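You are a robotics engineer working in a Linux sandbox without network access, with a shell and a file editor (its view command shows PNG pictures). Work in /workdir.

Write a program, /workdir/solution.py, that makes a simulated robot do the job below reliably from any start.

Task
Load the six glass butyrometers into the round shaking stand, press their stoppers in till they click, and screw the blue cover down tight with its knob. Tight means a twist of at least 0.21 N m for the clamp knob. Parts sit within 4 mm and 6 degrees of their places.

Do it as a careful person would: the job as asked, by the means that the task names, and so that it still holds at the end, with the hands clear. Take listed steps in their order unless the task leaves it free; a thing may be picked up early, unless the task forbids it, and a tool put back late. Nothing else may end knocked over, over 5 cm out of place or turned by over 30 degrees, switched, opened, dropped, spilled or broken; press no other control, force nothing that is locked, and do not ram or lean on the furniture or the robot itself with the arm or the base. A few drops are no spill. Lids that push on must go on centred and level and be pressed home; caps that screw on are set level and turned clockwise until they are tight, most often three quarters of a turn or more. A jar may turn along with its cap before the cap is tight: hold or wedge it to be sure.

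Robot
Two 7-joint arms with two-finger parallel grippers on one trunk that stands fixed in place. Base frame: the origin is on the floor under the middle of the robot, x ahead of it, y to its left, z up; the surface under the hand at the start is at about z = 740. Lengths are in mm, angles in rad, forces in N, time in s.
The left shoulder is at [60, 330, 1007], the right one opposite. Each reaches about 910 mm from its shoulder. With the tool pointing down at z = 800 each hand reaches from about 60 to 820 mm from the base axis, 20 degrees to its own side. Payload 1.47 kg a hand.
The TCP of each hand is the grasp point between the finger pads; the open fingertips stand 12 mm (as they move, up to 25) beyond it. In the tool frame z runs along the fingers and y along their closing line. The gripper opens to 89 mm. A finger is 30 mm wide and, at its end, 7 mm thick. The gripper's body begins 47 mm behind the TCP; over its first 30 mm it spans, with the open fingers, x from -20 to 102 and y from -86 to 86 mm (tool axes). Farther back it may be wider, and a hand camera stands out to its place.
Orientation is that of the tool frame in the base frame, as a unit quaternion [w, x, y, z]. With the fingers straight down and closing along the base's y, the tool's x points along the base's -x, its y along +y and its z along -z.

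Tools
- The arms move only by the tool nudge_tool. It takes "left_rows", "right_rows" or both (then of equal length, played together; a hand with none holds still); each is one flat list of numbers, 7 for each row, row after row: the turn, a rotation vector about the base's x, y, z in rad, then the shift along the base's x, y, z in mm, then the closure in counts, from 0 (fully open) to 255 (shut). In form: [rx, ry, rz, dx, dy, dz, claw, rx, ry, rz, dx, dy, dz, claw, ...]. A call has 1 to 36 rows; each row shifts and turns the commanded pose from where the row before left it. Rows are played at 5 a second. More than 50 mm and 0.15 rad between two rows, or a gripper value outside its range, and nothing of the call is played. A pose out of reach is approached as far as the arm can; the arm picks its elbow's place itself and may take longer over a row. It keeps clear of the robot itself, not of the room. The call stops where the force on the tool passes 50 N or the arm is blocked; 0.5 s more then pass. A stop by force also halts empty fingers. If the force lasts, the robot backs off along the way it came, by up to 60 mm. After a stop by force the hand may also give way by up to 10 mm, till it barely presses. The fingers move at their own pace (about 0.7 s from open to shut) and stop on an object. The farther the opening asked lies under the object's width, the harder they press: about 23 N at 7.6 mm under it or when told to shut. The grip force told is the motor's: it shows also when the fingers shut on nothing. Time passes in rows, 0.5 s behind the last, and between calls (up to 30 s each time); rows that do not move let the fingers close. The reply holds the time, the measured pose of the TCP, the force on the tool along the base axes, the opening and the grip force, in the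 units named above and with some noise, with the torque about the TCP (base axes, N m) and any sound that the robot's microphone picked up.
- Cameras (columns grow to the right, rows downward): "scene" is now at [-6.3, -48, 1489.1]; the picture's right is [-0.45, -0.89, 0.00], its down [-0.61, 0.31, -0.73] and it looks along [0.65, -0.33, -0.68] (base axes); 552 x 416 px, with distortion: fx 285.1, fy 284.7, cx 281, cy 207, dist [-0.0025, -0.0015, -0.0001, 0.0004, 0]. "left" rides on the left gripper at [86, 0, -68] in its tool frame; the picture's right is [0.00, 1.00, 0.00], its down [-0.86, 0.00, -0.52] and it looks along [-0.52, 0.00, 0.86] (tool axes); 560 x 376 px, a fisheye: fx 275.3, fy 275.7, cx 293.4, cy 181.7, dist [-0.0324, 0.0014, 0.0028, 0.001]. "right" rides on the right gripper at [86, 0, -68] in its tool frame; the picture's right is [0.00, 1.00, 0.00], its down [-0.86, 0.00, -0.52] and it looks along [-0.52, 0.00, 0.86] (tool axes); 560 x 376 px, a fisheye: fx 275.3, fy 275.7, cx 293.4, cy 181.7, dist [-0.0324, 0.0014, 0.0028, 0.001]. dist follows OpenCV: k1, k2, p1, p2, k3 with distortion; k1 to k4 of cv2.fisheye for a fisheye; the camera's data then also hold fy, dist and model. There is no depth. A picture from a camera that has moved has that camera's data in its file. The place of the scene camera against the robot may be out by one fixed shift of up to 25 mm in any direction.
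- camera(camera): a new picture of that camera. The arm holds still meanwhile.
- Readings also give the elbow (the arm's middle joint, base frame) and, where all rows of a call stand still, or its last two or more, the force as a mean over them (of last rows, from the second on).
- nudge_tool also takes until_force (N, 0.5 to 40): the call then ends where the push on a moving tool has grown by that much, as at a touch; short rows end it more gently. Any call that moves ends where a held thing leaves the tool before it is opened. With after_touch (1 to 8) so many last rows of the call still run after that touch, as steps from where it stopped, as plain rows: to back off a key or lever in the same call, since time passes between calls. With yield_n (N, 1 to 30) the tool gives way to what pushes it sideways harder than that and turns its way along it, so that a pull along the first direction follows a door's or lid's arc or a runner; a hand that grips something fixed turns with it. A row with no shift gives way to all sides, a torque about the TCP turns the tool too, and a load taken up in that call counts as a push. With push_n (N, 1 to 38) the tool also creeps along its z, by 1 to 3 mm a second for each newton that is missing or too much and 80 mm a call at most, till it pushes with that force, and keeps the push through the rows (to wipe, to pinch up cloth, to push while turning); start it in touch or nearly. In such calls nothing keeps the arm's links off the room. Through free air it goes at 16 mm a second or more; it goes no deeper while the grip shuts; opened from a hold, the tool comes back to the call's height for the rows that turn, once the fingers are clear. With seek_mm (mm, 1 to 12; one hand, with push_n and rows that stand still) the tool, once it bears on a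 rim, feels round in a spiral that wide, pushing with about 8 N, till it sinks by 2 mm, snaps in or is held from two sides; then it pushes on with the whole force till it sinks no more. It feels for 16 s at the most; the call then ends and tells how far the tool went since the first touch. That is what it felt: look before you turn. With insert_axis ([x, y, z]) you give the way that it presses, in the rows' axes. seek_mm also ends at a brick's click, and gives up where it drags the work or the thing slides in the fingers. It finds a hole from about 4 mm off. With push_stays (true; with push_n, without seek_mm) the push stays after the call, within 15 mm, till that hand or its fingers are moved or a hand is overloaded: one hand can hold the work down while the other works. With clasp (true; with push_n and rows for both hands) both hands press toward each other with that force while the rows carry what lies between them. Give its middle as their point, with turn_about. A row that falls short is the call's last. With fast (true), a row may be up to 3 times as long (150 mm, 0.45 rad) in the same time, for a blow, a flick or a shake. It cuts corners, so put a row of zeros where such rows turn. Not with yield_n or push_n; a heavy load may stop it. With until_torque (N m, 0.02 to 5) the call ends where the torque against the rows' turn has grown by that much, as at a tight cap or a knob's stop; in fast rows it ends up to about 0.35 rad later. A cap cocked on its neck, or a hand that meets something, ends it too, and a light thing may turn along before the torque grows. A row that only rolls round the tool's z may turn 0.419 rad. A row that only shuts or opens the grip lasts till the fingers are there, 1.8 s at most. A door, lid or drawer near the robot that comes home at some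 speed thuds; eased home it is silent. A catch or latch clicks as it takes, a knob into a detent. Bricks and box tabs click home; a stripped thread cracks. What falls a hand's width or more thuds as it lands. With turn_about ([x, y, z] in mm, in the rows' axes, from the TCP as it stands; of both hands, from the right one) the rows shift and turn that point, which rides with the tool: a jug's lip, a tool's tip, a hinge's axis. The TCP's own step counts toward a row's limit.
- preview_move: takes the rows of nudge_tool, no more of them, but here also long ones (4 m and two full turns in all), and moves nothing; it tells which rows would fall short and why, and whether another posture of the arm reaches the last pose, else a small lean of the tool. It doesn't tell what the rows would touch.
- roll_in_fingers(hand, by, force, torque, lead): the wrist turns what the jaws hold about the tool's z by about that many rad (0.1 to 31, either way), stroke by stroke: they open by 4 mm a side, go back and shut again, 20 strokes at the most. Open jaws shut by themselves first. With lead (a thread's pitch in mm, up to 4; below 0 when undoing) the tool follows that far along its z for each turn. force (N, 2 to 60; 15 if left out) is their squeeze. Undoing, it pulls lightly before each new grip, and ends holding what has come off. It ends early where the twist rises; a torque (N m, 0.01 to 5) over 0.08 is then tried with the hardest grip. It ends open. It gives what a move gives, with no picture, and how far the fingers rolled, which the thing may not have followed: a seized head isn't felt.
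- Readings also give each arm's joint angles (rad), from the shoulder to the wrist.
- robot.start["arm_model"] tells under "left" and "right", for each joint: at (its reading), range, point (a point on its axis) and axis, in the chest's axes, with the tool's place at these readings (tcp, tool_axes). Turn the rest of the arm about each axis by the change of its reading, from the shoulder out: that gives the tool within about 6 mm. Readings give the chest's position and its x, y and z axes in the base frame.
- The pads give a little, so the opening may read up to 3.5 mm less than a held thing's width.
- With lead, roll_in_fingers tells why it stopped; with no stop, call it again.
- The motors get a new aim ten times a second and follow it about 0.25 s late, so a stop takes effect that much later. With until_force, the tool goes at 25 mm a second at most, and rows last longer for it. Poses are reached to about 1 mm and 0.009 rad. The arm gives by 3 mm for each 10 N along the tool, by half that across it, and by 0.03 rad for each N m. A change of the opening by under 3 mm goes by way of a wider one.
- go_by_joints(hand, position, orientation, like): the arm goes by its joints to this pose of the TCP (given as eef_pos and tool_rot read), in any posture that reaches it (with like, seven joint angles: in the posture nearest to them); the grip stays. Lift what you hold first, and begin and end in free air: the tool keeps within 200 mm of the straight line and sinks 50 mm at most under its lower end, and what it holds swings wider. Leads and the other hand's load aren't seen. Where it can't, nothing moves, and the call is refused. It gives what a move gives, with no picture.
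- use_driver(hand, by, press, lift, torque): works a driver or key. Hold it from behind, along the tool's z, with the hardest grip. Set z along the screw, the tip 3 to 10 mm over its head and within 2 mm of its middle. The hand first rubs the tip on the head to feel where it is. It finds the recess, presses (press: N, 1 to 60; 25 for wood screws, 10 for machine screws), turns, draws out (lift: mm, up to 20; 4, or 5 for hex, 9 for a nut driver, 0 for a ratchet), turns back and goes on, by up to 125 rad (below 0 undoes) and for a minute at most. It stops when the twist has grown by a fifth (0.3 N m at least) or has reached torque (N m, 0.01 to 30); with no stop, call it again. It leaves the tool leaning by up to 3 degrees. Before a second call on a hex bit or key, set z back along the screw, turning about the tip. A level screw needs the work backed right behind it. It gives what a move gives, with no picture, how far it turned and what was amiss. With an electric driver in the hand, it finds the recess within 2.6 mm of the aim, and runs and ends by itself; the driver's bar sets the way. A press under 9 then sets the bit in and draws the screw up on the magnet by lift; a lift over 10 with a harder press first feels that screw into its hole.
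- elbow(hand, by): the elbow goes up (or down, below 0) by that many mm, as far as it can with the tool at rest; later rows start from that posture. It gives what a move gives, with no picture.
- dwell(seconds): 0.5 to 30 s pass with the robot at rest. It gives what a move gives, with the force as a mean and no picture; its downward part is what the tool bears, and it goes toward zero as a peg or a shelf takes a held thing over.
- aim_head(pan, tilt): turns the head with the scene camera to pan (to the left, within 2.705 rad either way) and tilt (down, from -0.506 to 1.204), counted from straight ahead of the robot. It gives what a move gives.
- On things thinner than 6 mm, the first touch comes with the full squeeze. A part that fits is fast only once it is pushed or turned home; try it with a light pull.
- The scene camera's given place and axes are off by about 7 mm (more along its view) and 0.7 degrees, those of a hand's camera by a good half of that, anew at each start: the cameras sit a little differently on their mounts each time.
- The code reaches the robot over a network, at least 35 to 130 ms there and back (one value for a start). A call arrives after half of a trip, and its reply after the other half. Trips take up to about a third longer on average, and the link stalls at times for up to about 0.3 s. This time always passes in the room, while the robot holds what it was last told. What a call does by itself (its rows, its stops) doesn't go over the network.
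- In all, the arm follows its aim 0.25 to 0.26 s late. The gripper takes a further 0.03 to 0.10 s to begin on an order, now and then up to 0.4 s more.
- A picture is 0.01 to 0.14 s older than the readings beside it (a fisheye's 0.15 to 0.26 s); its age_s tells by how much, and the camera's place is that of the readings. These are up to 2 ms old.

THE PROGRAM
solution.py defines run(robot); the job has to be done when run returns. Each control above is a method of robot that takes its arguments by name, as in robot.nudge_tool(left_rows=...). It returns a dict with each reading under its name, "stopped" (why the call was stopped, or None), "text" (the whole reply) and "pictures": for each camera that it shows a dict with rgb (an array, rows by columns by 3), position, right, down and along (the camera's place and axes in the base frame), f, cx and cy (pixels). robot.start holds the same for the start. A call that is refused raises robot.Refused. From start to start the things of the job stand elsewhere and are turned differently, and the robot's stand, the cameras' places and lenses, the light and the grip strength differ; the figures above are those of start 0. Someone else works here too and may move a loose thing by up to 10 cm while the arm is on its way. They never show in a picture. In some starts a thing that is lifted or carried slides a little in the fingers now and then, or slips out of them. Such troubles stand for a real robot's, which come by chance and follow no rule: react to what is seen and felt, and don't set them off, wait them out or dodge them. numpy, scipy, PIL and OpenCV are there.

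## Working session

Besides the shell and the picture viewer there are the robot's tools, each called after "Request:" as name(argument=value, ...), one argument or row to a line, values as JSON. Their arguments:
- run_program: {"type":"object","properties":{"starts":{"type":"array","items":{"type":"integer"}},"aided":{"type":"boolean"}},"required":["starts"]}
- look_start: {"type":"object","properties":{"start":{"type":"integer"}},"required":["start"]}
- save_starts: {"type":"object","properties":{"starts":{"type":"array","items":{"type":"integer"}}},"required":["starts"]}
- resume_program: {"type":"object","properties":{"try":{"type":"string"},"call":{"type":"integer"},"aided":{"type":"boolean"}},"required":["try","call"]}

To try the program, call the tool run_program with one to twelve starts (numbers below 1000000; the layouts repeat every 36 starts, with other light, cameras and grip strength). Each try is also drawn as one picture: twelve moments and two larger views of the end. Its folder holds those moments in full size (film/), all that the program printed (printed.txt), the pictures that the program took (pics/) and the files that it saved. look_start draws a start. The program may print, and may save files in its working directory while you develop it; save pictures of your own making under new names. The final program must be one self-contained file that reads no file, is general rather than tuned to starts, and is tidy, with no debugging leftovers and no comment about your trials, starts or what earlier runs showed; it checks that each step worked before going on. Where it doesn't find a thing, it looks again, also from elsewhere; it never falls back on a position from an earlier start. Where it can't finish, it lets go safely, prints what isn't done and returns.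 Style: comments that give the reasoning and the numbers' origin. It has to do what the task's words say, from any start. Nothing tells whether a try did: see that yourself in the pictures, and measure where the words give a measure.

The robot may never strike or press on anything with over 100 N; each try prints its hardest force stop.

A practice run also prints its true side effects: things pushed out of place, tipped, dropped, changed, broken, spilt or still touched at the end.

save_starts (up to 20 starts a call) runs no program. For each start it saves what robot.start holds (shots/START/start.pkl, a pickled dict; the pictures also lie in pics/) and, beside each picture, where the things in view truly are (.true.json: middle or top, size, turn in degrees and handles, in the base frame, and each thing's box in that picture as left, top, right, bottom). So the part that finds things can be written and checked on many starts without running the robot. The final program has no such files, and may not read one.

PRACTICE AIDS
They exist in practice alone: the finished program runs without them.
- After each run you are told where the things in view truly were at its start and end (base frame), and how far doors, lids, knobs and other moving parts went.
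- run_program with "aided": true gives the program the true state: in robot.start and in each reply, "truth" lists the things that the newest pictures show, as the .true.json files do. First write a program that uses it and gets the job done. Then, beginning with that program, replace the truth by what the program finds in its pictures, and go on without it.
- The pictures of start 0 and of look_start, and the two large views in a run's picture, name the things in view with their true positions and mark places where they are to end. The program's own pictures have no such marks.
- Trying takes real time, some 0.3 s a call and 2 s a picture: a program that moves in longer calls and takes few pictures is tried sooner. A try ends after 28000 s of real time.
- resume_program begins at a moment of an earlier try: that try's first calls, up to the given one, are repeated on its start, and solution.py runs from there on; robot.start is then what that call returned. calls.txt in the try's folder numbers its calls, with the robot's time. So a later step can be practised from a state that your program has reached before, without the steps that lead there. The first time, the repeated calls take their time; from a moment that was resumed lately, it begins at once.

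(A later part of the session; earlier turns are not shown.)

View /workdir/v/a.png

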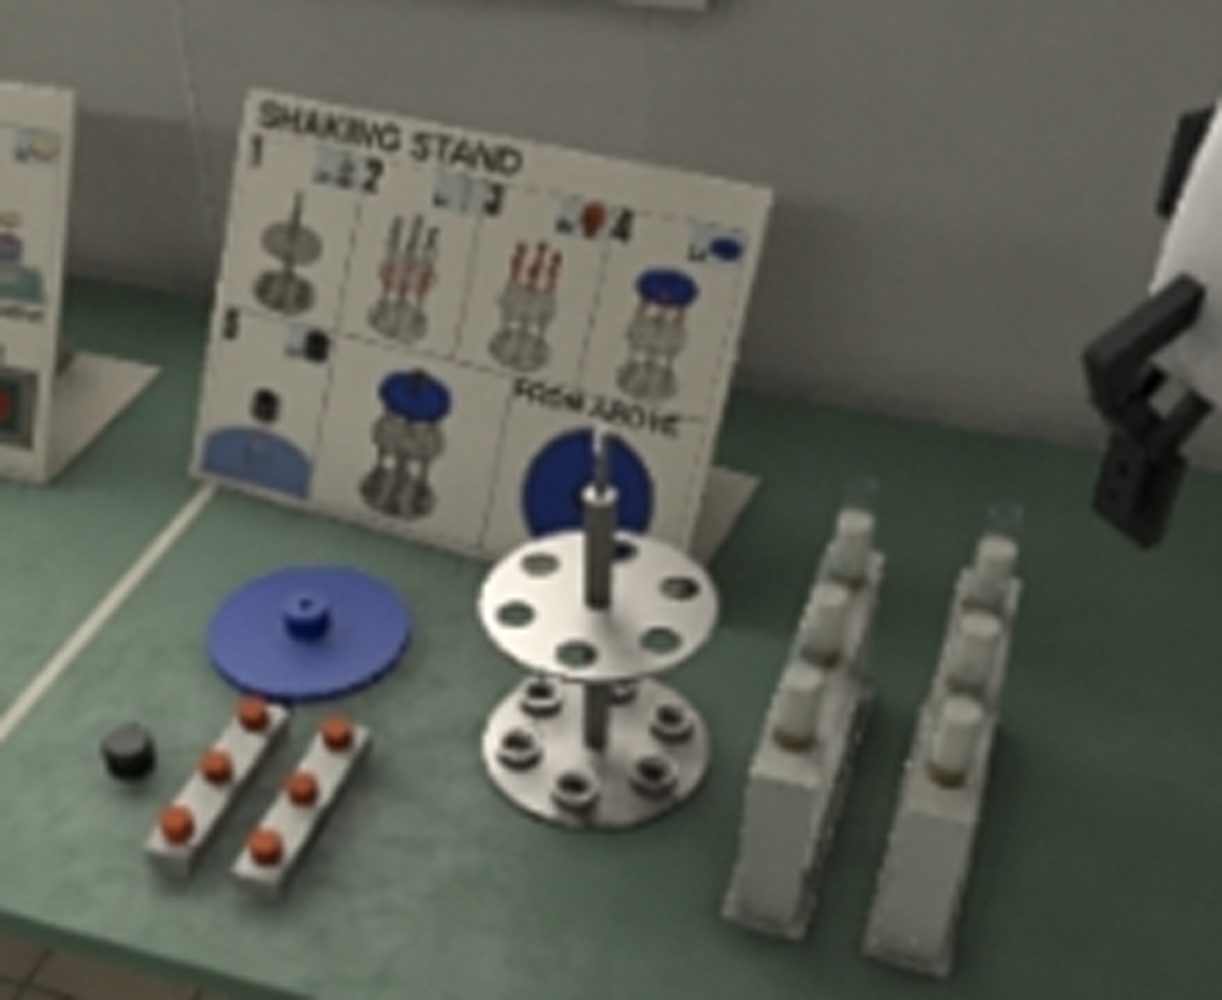

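View /workdir/v/b.png

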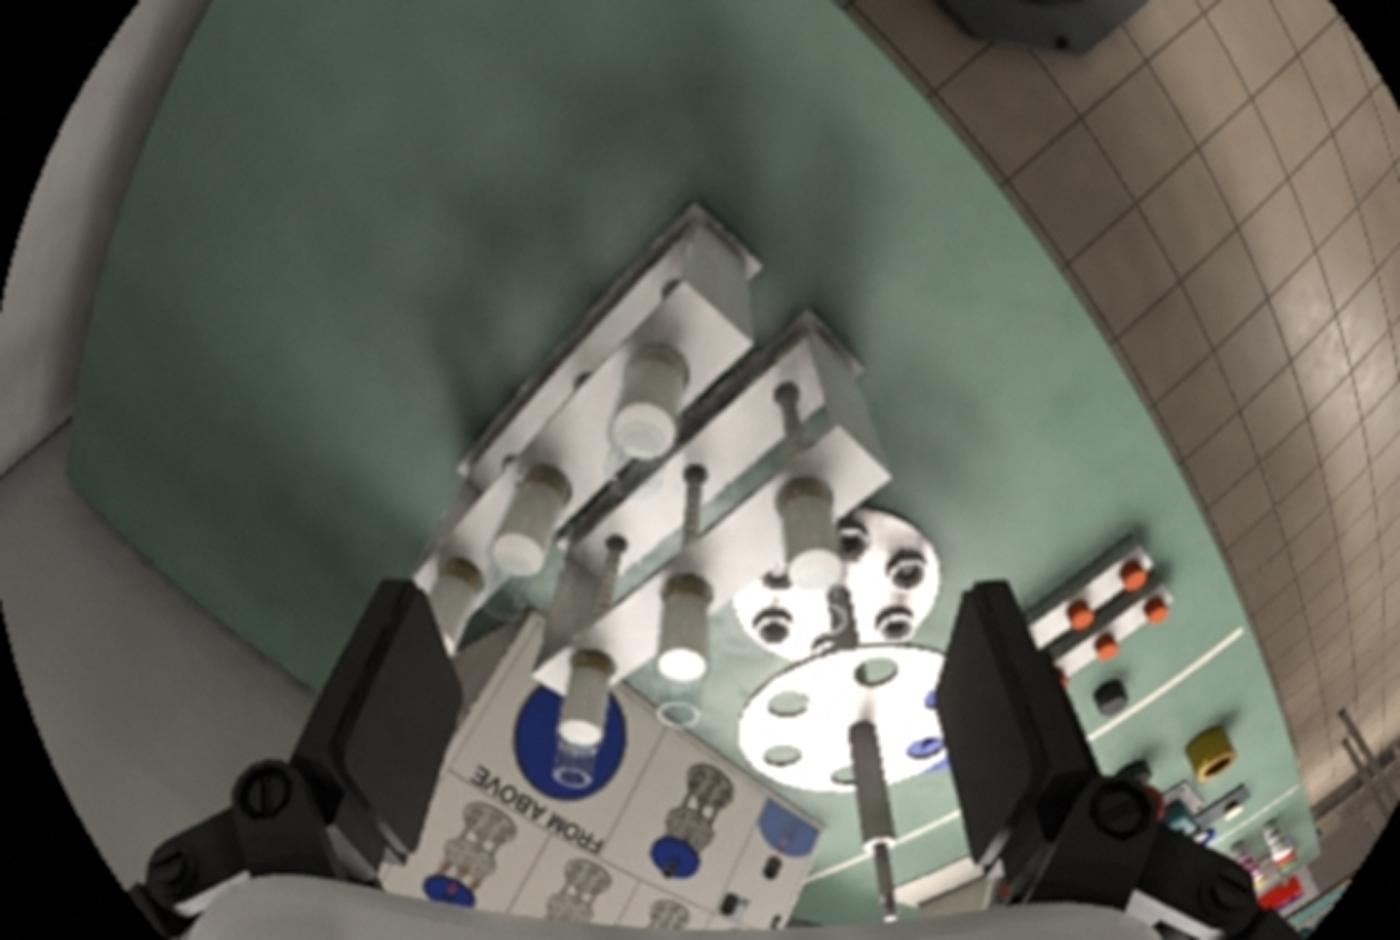

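```bash
cd /workdir; cat > dev/kin.py <<'E'
import numpy as np, pickle
from scipy.spatial.transform import Rotation as Rot
class Arm:
    def __init__(s,m,chest=np.array([0,0,1007.])):
        s.at=np.array(m['at']); s.rng=np.array(m['range']); s.pt=np.array(m['point'])+chest
        s.ax=np.array(m['axis']); s.ax/=np.linalg.norm(s.ax,axis=1)[:,None]
        s.tcp=np.array(m['tcp'])+chest; s.R0=Rot.from_matrix(np.array(m['tool_axes']).T).as_matrix()
    def fk(s,q):
        R=np.eye(3); t=np.zeros(3); P=[];A=[]
        for i in range(7):
            P.append(R@s.pt[i]+t); A.append(R@s.ax[i])
            r=Rot.from_rotvec(s.ax[i]*(q[i]-s.at[i])).as_matrix()
            t=t+R@(s.pt[i]-r@s.pt[i]); R=R@r
        return R@s.tcp+t,R@s.R0,np.array(P),np.array(A)
    def ik(s,p,R,q,n=100):
        q=np.array(q,float)
        for _ in range(n):
            x,Q,P,A=s.fk(q)
            e=np.r_[p-x,200*Rot.from_matrix(R@Q.T).as_rotvec()]
            if np.linalg.norm(e)<0.05: break
            J=np.r_[np.cross(A,x-P).T,200*A.T]
            d=J.T@np.linalg.solve(J@J.T+25*np.eye(6),e)
            d*=min(1,0.3/np.abs(d).max())
            q=np.clip(q+d,s.rng[:,0],s.rng[:,1])
        return q,np.linalg.norm(e)
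def pose(az,tilt,roll=0):
    # tool z leans by tilt toward azimuth az; roll 0: tool x points back toward the robot (camera on near side)
    R0=np.diag([-1.,1,-1])
    return Rot.from_euler('z',az).as_matrix()@Rot.from_euler('y',-tilt).as_matrix()@R0@Rot.from_euler('z',roll).as_matrix()
if __name__=='__main__':
    st=pickle.load(open('shots/0/start.pkl','rb'))
    a=Arm(st['arm_model']['right'])
    print(np.round(a.fk(np.zeros(7))[2],1),np.round(a.fk(np.zeros(7))[0],1)); print(np.round(a.fk(np.zeros(7))[3],2),np.round(a.fk(np.zeros(7))[1],2))
    for z in (755,800,930,1000,1080,1130):
      out=[]
      for tilt in range(0,91,10):
        q=a.at.copy(); best=0
        R=pose(0,np.radians(tilt))
        for r in range(500,950,5):
            q,e=a.ik(np.array([60+r,-330,z]),R,q,200)
            if e<0.5: best=r; qb=q
            elif best: break
        out.append(best)
      print(z,out,np.round(qb,2))
E
time python dev/kin.py
```

```text
[[  60.  -330.  1007. ]
 [  60.  -330.  1007. ]
 [  60.  -330.  1300. ]
 [ 112.5 -330.  1300. ]
 [  34.9 -330.  1642.5]
 [  34.9 -330.  1642.5]
 [ -41.1 -330.  1739.5]] [ -41.2 -330.  1889.3]
[[ 0.  0.  1.]
 [ 0.  1.  0.]
 [-0.  0.  1.]
 [-0.  1. -0.]
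 [-0.  0.  1.]
 [-0.  1. -0.]
 [-0.  0.  1.]] [[-1. -0. -0.]
 [ 0. -1.  0.]
 [-0.  0.  1.]]
755 [720, 765, 800, 830, 855, 865, 870, 855, 0, 0] [-2.86 -1.79  1.92  0.39  2.73  0.09  1.7 ]
800 [720, 765, 800, 835, 860, 875, 880, 875, 0, 0] [-2.92 -1.94  1.07  0.38  2.71  0.21  2.56]
930 [700, 745, 515, 530, 860, 505, 895, 900, 895, 0] [-2.97 -1.86  0.72  0.39  2.9   0.21  2.7 ]
1000 [675, 510, 770, 815, 850, 575, 895, 905, 900, 0] [-2.94 -1.62  1.47  0.32  2.3   0.19  2.51]
1080 [640, 690, 555, 785, 825, 860, 885, 900, 900, 895] [-3.   -1.71  0.61  0.39  2.94  0.2   2.74]
1130 [605, 660, 710, 760, 805, 845, 870, 890, 895, 890] [-2.93 -1.49  1.41  0.33  2.42  0.17  2.43]
real	0m28.722s
user	0m28.150s
sys	0m0.085s
```

```bash
cd /workdir; cat > dev/lib0.py <<'E'
import numpy as np, pickle
from scipy.spatial.transform import Rotation as Rot
def quat_R(q): return Rot.from_quat([q[1],q[2],q[3],q[0]]).as_matrix()
def lean(az,tilt):
    """camera on the far/top side; tool leans by tilt toward azimuth az (degrees)"""
    return Rot.from_euler('ZY',[az,-tilt],degrees=True).as_matrix()@np.diag([1.,-1,-1])
class H:
    def __init__(s,robot,side='right'):
        s.r=robot; s.side=side; s.read(robot.start); s.claw=0; s.n=0
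        s.cp=s.p.copy(); s.cR=s.R.copy(); s.log=[]
    def read(s,r):
        s.last=r; k=s.side
        s.p=np.array(r[k+'_eef_pos'],float); s.R=quat_R(r[k+'_tool_rot']); s.f=np.array(r[k+'_force']); s.w=r[k+'_grip_width']; s.q=r[k+'_joint angles']
    def rows(s,p,R,claw,step=40,rs=0.14,hold=0):
        d=np.array(p,float)-s.cp; w=Rot.from_matrix(R@s.cR.T).as_rotvec()
        n=max(1,int(np.ceil(max(np.linalg.norm(d)/step,np.linalg.norm(w)/rs))))
        return [list(w/n)+list(d/n)+[claw]]*n+[[0]*6+[claw]]*hold
    def go(s,p=None,R=None,claw=None,step=40,hold=0,**kw):
        p=s.cp if p is None else np.array(p,float); R=s.cR if R is None else R
        if claw is not None: s.claw=claw
        rows=s.rows(p,R,s.claw,step,hold=hold)
        for i in range(0,len(rows),36):
            r=s.r.nudge_tool(**{s.side+'_rows':[float(x) for row in rows[i:i+36] for x in row]},**kw); s.read(r)
            if r['stopped']: break
        e=s.p-p; a=Rot.from_matrix(s.R@R.T).as_rotvec()
        print('go',np.round(p,1),'err',np.round(e,1),np.round(a,4),'F',s.f,'w',s.w,'q',s.q,'t',r['t'],'stopped',r['stopped'], 'pics',list(r.get('pictures',{})))
        if r['stopped'] or kw: s.cp=s.p.copy(); s.cR=s.R.copy(); print(r['text'])
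        else: s.cp=p.copy(); s.cR=R.copy()
        return r
    def pic(s,cam=None,tag=''):
        r=s.r.camera(camera=cam or s.side)
        s.log.append((tag,r)); pickle.dump(s.log,open('log.pkl','wb'))
        return r
E
cat dev/lib0.py > solution.py; cat >> solution.py <<'E'
def run(robot):
    h=H(robot)
    print(robot.start.get('truth'))
    h.go([400,-450,1100],lean(-90,0))
    r=h.go([480,-400,1100],lean(-20,30)); print(r['text'])
    r=h.pic(); print(r.keys(), r['text'])
    h.pic('scene')
    h.go([490,-500,1000],lean(-20,30)); h.pic()
    h.go([470,-480,990],lean(-20,60)); h.pic()
    h.go([560,-400,1060],lean(-20,45)); h.pic()
    h.go([630,-400,1030],lean(-10,30)); h.pic(); h.pic('scene')
    h.go([700,-380,1050],lean(-30,80)); h.pic()
    h.go([650,-200,1040],lean(10,40)); h.pic()
    h.go([680,-180,850],lean(10,35)); h.pic()
    h.go([790,-240,850],lean(10,45)); h.pic(); h.pic('scene')
    h.go([760,-130,820],lean(10,45)); h.pic()
    h.go([560,-250,880],lean(-55,75)); h.pic()
E
```

```text
(no output)
```

Request:
run_program(
  starts=[0],
  aided=true,
)

```text
start 0: the program ran to its end; ended at 23 s after 26 calls; force stops 0; side effects: none; picture: runs/003_start0/film.png
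truly, at the start (base frame, mm): shaking stand middle [655.0, -402.0, 865.0], turned -162.0 degrees; butyrometer middle [502.0, -446.0, 841.0], turned -135.0 degrees; butyrometer middle [442.0, -506.0, 841.0], turned -135.0 degrees; butyrometer middle [555.0, -499.0, 841.0], turned -135.0 degrees; butyrometer middle [495.0, -559.0, 841.0], turned -135.0 degrees; butyrometer middle [608.0, -552.0, 841.0], turned -135.0 degrees; butyrometer middle [548.0, -612.0, 841.0], turned -135.0 degrees; stand cover middle [850.0, -271.0, 755.0], turned -125.0 degrees; rubber stopper middle [646.0, -172.0, 759.0], turned -135.0 degrees; rubber stopper middle [688.0, -130.0, 759.0], turned -135.0 degrees; rubber stopper middle [682.0, -209.0, 759.0], turned -135.0 degrees; rubber stopper middle [725.0, -166.0, 759.0], turned -135.0 degrees; rubber stopper middle [719.0, -246.0, 759.0], turned -135.0 degrees; rubber stopper middle [762.0, -203.0, 759.0], turned -135.0 degrees; clamp knob middle [778.0, -122.0, 751.0], turned -125.0 degrees
truly, at the end (base frame, mm): shaking stand middle [655.0, -402.0, 865.0], turned -162.0 degrees; butyrometer middle [502.0, -446.0, 841.0], turned -135.0 degrees; butyrometer middle [442.0, -506.0, 841.0], turned -135.0 degrees; butyrometer middle [555.0, -499.0, 841.0], turned -135.0 degrees; butyrometer middle [495.0, -559.0, 841.0], turned -135.0 degrees; butyrometer middle [608.0, -552.0, 841.0], turned -135.0 degrees; butyrometer middle [548.0, -612.0, 841.0], turned -135.0 degrees; stand cover middle [850.0, -271.0, 755.0], turned -125.0 degrees; rubber stopper middle [646.0, -172.0, 759.0], turned -135.0 degrees; rubber stopper middle [688.0, -130.0, 759.0], turned -135.0 degrees; rubber stopper middle [682.0, -209.0, 759.0], turned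 -135.0 degrees; rubber stopper middle [725.0, -166.0, 759.0], turned -135.0 degrees; rubber stopper middle [719.0, -246.0, 759.0], turned -135.0 degrees; rubber stopper middle [762.0, -203.0, 759.0], turned -135.0 degrees; clamp knob middle [778.0, -122.0, 751.0], turned -125.0 degrees
01, -0.03, -0.02]
left_grip_width: 88.9
left_grip_force: 0.1
left_joint angles: [-1.243, -0.417, 0.806, 2.005, 0.3, 1.44, 2.62]
left_elbow: [69.0, 233.4, 1290.8]
right_eef_pos: [479.7, -398.9, 1099.0]
right_tool_rot: [0.048, 0.951, -0.168, 0.255]
right_force: [-0.9, 0.8, -0.2]
right_torque: [0.0, -0.04, -0.03]
right_grip_width: 88.8
right_grip_force: 0.1
right_joint angles: [-0.335, -0.576, 0.182, 2.377, -0.003, 0.817, 0.195]
right_elbow: [-46.3, -281.3, 1281.9]
right joints allow a turn about the tool's z of: [3.665, -4.014]
chest position: [-0.1, 0.1, 1006.9]
chest axes: [[1.0, 0.0, 0.0001], [0.0, 1.0, 0.0], [-0.0001, 0.0, 1.0]]
head pan, tilt: [-0.464, 0.752]
dict_keys(['stopped', 'text', 'taken', 'truth', 'pictures']) taken
go [ 490. -500. 1000.] err [-0.6 -2.2  1.3] [-0.0018 -0.002  -0.0029] F [ 0.2 -0.5  0.5] w 88.8 q [-0.361, -0.367, -0.023, 2.517, 0.014, 0.468, -0.044] t 7.0 stopped None pics []
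go [ 470. -480.  990.] err [-0.2 -0.1 -0.3] [0.0039 0.0002 0.0007] F [-0.6 -0.7  0.8] w 88.8 q [-0.295, -0.384, -0.045, 2.972, 0.035, -0.492, -0.038] t 8.4 stopped None pics []
go [ 560. -400. 1060.] err [-0.6  0.5  1.4] [-0.0042  0.0025 -0.0074] F [-0.1 -0.5  0.2] w 88.8 q [-0.754, -0.44, 0.639, 2.475, 0.178, 0.267, 0.141] t 9.8 stopped None pics []
go [ 630. -400. 1030.] err [-0.2  0.3  2.3] [-0.002  -0.0003  0.0039] F [ 0.3 -0.5  0. ] w 88.8 q [-0.805, -0.028, 0.686, 2.082, -0.026, 0.557, 0.073] t 10.9 stopped None pics []
go [ 700. -380. 1050.] err [0.4 0.5 1.2] [ 0.0031 -0.0009  0.0034] F [-0.5 -0.1 -0.5] w 88.8 q [-0.7, 0.183, 0.798, 2.089, -2.182, 0.792, 2.32] t 13.1 stopped None pics []
go [ 650. -200. 1040.] err [1.1 1.6 2.1] [-0.0034 -0.0009 -0.001 ] F [ 0.3 -1.   0. ] w 88.8 q [-0.749, 0.03, 0.97, 2.112, -0.175, 0.319, 0.187] t 15.1 stopped None pics []
go [ 680. -180.  850.] err [ 2.4  2.6 -0.2] [ 0.0032 -0.0031  0.0028] F [-0.4  0.8 -0.1] w 88.8 q [-0.19, 0.518, 0.374, 1.967, -1.07, 0.14, 0.93] t 16.6 stopped None pics []
go [ 790. -240.  850.] err [-1.6  1.7 -0.9] [ 0.0021 -0.0015  0.004 ] F [-0.1  0.7  0.6] w 88.8 q [-0.215, 0.785, 0.278, 1.607, -1.185, 0.0, 0.913] t 18.0 stopped None pics []
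go [ 760. -130.  820.] err [ 2.6 -0.5  0.3] [ 0.0011 -0.0035  0.0013] F [ 0.5 -0.3  0.7] w 88.8 q [0.19, 0.801, -0.024, 1.555, -1.419, -0.014, 1.429] t 20.0 stopped None pics []
go [ 560. -250.  880.] err [ 2.2 -1.   1.3] [-0.0005 -0.0012  0.0038] F [ 0.9 -0.7 -0.9] w 88.8 q [0.731, 0.417, -0.134, 2.166, -1.405, 1.304, 2.555] t 23.2 stopped None pics []
```

```bash
cd /workdir; ls -R runs/003_start0 | head -80; cat runs/003_start0/calls.txt | cut -c1-200; head -c 5000 runs/003_start0/printed.txt
```

```text
runs/003_start0:
calls.txt
film
film.png
log.pkl
pics
printed.txt
solution.py

runs/003_start0/film:
00_0s.png
01_6s.png
02_6s.png
03_6s.png
04_11s.png
05_11s.png
06_11s.png
07_17s.png
08_18s.png
09_23s.png
10_23s.png
11_23s.png

runs/003_start0/pics:
000_left.json
000_left.png
000_right.json
000_right.png
000_scene.json
000_scene.png
004_right.json
004_right.png
005_scene.json
005_scene.png
007_right.json
007_right.png
009_right.json
009_right.png
011_right.json
011_right.png
014_right.json
014_right.png
015_scene.json
015_scene.png
017_right.json
017_right.png
019_right.json
019_right.png
022_right.json
022_right.png
024_right.json
024_right.png
025_scene.json
025_scene.png
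027_right.json
027_right.png
030_right.json
030_right.png
1 3.0 s nudge_tool
2 5.6 s nudge_tool
3 5.6 s camera
4 5.7 s camera
5 7.0 s nudge_tool
6 7.0 s camera
7 8.4 s nudge_tool
8 8.4 s camera
9 9.8 s nudge_tool
10 9.8 s camera
11 10.9 s nudge_tool
12 11.0 s camera
13 11.0 s camera
14 13.1 s nudge_tool
15 13.1 s camera
16 15.1 s nudge_tool
17 15.1 s camera
18 16.6 s nudge_tool
19 16.7 s camera
20 18.0 s nudge_tool
21 18.1 s camera
22 18.1 s camera
23 20.0 s nudge_tool
24 20.0 s camera
25 23.2 s nudge_tool
26 23.3 s camera
[{'name': 'shaking stand', 'centre': [655.0, -402.0, 865.0], 'size': [150.0, 150.0, 250.0], 'yaw': -162.0, 'tilt': 0, 'foot_top_z': [740.0, 990.0]}, {'name': 'butyrometer', 'centre': [502.0, -446.0, 841.0], 'size': [24.0, 24.0, 190.0], 'yaw': -135.0, 'tilt': 0, 'foot_top_z': [746.0, 936.0]}, {'name': 'butyrometer', 'centre': [442.0, -506.0, 841.0], 'size': [24.0, 24.0, 190.0], 'yaw': -135.0, 'tilt': 0, 'foot_top_z': [746.0, 936.0]}, {'name': 'butyrometer', 'centre': [555.0, -499.0, 841.0], 'size': [24.0, 24.0, 190.0], 'yaw': -135.0, 'tilt': 0, 'foot_top_z': [746.0, 936.0]}, {'name': 'butyrometer', 'centre': [495.0, -559.0, 841.0], 'size': [24.0, 24.0, 190.0], 'yaw': -135.0, 'tilt': 0, 'foot_top_z': [746.0, 936.0]}, {'name': 'butyrometer', 'centre': [608.0, -552.0, 841.0], 'size': [24.0, 24.0, 190.0], 'yaw': -135.0, 'tilt': 0, 'foot_top_z': [746.0, 936.0]}, {'name': 'butyrometer', 'centre': [548.0, -612.0, 841.0], 'size': [24.0, 24.0, 190.0], 'yaw': -135.0, 'tilt': 0, 'foot_top_z': [746.0, 936.0]}, {'name': 'stand cover', 'centre': [850.0, -271.0, 755.0], 'size': [145.0, 144.0, 30.0], 'yaw': -125.0, 'tilt': 0, 'foot_top_z': [740.0, 770.0]}, {'name': 'rubber stopper', 'centre': [646.0, -172.0, 759.0], 'size': [20.0, 20.0, 26.0], 'yaw': -135.0, 'tilt': 0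, 'foot_top_z': [746.0, 772.0]}, {'name': 'rubber stopper', 'centre': [688.0, -130.0, 759.0], 'size': [20.0, 20.0, 26.0], 'yaw': -135.0, 'tilt': 0, 'foot_top_z': [746.0, 772.0]}, {'name': 'rubber stopper', 'centre': [682.0, -209.0, 759.0], 'size': [20.0, 20.0, 26.0], 'yaw': -135.0, 'tilt': 0, 'foot_top_z': [746.0, 772.0]}, {'name': 'rubber stopper', 'centre': [725.0, -166.0, 759.0], 'size': [20.0, 20.0, 26.0], 'yaw': -135.0, 'tilt': 0, 'foot_top_z': [746.0, 772.0]}, {'name': 'rubber stopper', 'centre': [719.0, -246.0, 759.0], 'size': [20.0, 20.0, 26.0], 'yaw': -135.0, 'tilt': 0, 'foot_top_z': [746.0, 772.0]}, {'name': 'rubber stopper', 'centre': [762.0, -203.0, 759.0], 'size': [20.0, 20.0, 26.0], 'yaw': -135.0, 'tilt': 0, 'foot_top_z': [746.0, 772.0]}, {'name': 'clamp knob', 'centre': [778.0, -122.0, 751.0], 'size': [32.0, 32.0, 23.0], 'yaw': -125.0, 'tilt': 0, 'foot_top_z': [740.0, 763.0]}]
go [ 400. -450. 1100.] err [ 0.7 -0.7 -1.3] [-0.      0.0028  0.0028] F [-0.1 -0.6  0.1] w 88.8 q [-0.637, -0.401, 0.232, 2.046, 0.089, 1.491, 1.136] t 3.0 stopped None pics []
go [ 480. -400. 1100.] err [-0.3  1.1 -1. ] [-0.0057  0.0007 -0.0021] F [-0.9  0.8 -0.2] w 88.8 q [-0.335, -0.576, 0.182, 2.377, -0.003, 0.817, 0.195] t 5.6 stopped None pics []
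t: 5.6
left_eef_pos: [448.2, 429.0, 1071.7]
left_tool_rot: [0.0, 0.0, 1.0, 0.0]
left_force: [-0.6, 0.0, 0.3]
left_torque: [0.01, -0.03, -0.02]
left_grip_width: 88.9
left_grip_force: 0.1
left_joint angles: [-1.243, -0.417, 0.806, 2.005, 0.3, 1.44, 2.62]
left_elbow: [69.0, 233.4, 1290.8]
right_eef_pos: [479.7, -398.9, 1099.0]
right_tool_rot: [0.048, 0.951, -0.168, 0.255]
right_force: [-0.9, 0.8, -0.2]
right_torque: [0.0, -0.04, -0.03]
right_grip_width: 88.8
right_grip_force: 0.1
right_joint angles: [-0.335, -0.576, 0.182, 2.377, -0.003, 0.817, 0.195]
right_elbow: [-46.3, -281.3, 1281.9]
right joints allow a turn about the tool's z of: [3.665, -4.014]
chest position: [-0.1, 0.1, 1006.9]
chest axes: [[1.0, 0.0, 0.0001], [0.0, 1.0, 0.0], [-0.0001, 0.0, 1.0]]
head pan, tilt: [-0.464, 0.752]
dict_keys(['stopped', 'text', 'taken', 'truth', 'pictures']) taken
go [ 490. -500. 1000.] err [-0.6 -2.2  1.3] [-0.0018 -0.002  -0.0029] F [ 0.2 -0.5  0.5] w 88.8 q [-0.361, -0.367, -0.023, 2.517, 0.014, 0.468, -0.044] t 7.0 stopped None pics []
go [ 470. -480.  990.] err [-0.2 -0.1 -0.3] [0.0039 0.0002 0.0007] F [-0.6 -0.7  0.8] w 88.8 q [-0.295, -0.384, -0.045, 2.972, 0.035, -0.492, -0.038] t 8.4 stopped None pics []
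go [ 560. -400. 1060.] err [-0.6  0.5  1.4] [-0.0042  0.0025 -0.0074] F [-0.1 -0.5  0.2] w 88.8 q [-0.754, -0.44, 0.639, 2.475, 0.178, 0.267, 0.141] t 9.8 stopped None pics []
go [ 630. -400. 1030.] err [-0.2  0.3  2.3] [-0.002  -0.0003  0.0039] F [ 0.3 -0.5  0. ] w 88.8 q [-0.805, -0.028, 0.686, 2.082, -0.026, 0.557, 0.073] t 10.9 stopped None pics []
go [ 700. -380. 1050.] err [0.4 0.5 1.2] [ 0.0031 -0.0009  0.0034] F [-0.5 -0.1 -0.5] w 88.8 q [-0.7, 0.183, 0.798, 2.089, -2.182, 0.792, 2.32] t 13.1 stopped None pics []
go [ 650. -200. 1040.] err [1.1 1.6 2.1] [-0.0034 -0.0009 -0.001 ] F [ 0.3 -1.   0. ] w 88.8 q [-0.749, 0.03, 0.97, 2.112, -0.175, 0.319, 0.187] t 15.1 stopped None pics []
go [ 680. -180.  850.] err [ 2.4  2.6 -0.2] [ 0.0032 -0.0031  0.0028] F [-0.4  0.8 -0.1] w 88.8 q [-0.19, 0.518, 0.374, 1.967, -1.07, 0.14, 0.93] t 16.6 stopped None pics []
go [ 790. -240.  850.] err [-1.6  1.7 -0.9] [ 0.0021 -0.0015  0.004 ] F [-0.1  0.7  0.6] w 88.8 q [-0.215, 0.785, 0.278, 1.607, -1.185, 0.0, 0.913] t 18.0 stopped None pics []
go [ 760. -130.  820.] err [ 2.6 -0.5  0.3] [ 0.0011 -0.0035  0.0013] F [ 0.5 -0.3  0.7] w 88.8 q [0.19, 0.801, -0.024, 1.555, -1.419, -0.014, 1.429] t 20.0 stopped None pics []
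go [ 560. -250.  880.]
```

View /workdir/runs/003_start0/film.png

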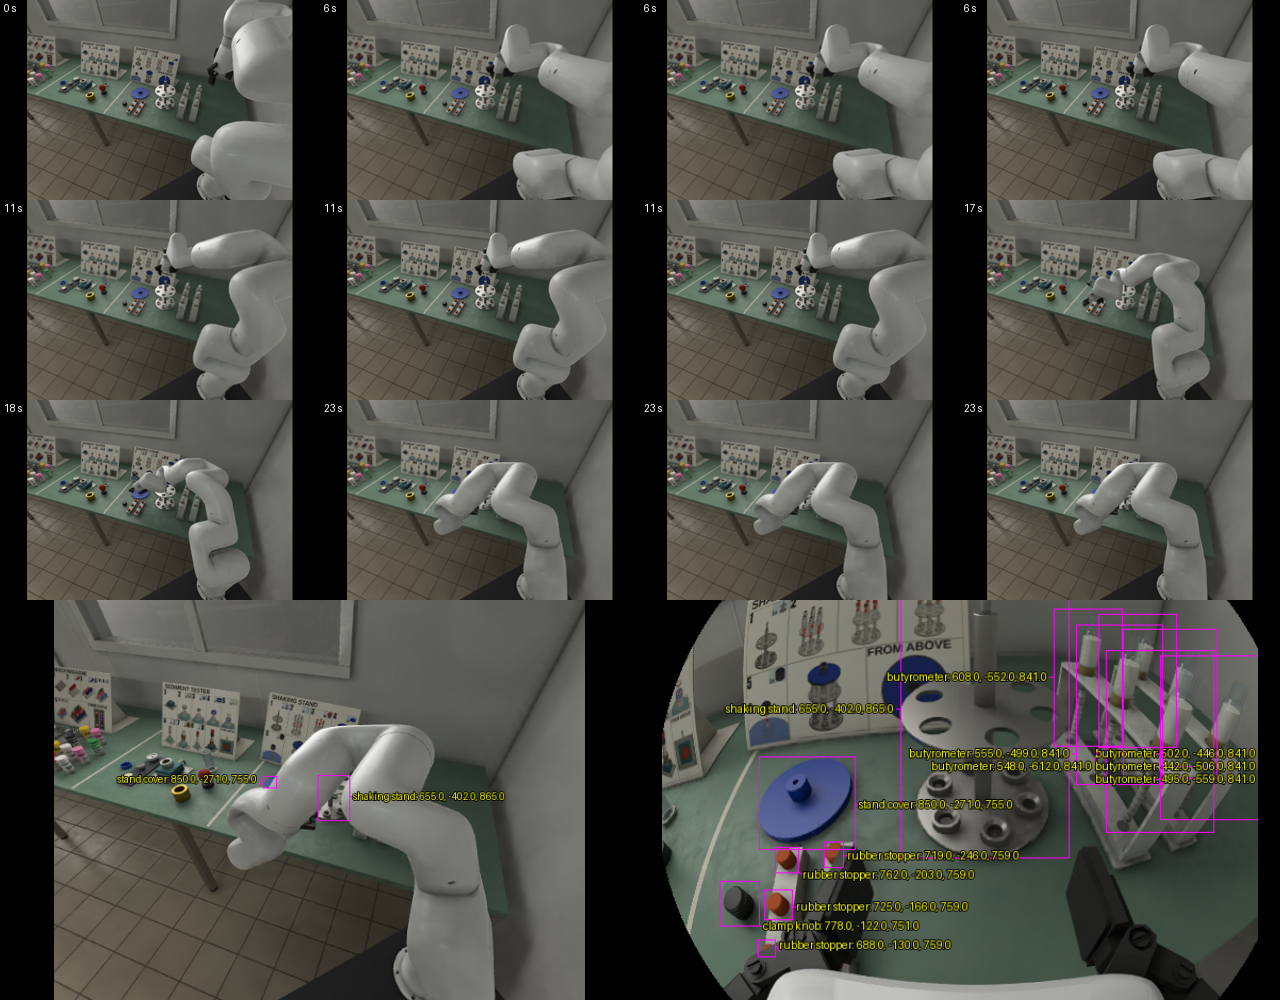

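```bash
cd /workdir; cat > dev/sheet.py <<'E'
import sys, cv2, numpy as np, os
out=sys.argv[1]; cols=int(sys.argv[2]); k=float(sys.argv[3]); fs=sys.argv[4:]
ims=[]
for f in fs:
    im=cv2.imread(f); im=cv2.resize(im,None,fx=k,fy=k,interpolation=cv2.INTER_CUBIC if k>1 else cv2.INTER_AREA)
    cv2.putText(im,'/'.join(f.split('/')[-3::2])[:-4],(5,15),0,0.5,(0,255,255),1); ims.append(im)
H=max(i.shape[0] for i in ims); W=max(i.shape[1] for i in ims)
rows=(len(ims)+cols-1)//cols
S=np.zeros((rows*H,cols*W,3),np.uint8)
for i,im in enumerate(ims): S[i//cols*H:i//cols*H+im.shape[0],i%cols*W:i%cols*W+im.shape[1]]=im
cv2.imwrite(out,S)
E
P=runs/003_start0/pics; python dev/sheet.py v/a.png 2 1.6 $P/004_right.png $P/007_right.png $P/009_right.png $P/011_right.png;  python dev/sheet.py v/b.png 2 1.6 $P/014_right.png $P/017_right.png $P/019_right.png $P/022_right.png;python dev/sheet.py v/c.png 2 1.6 $P/024_right.png $P/027_right.png $P/030_right.png $P/025_scene.png
```

```text
(no output)
```

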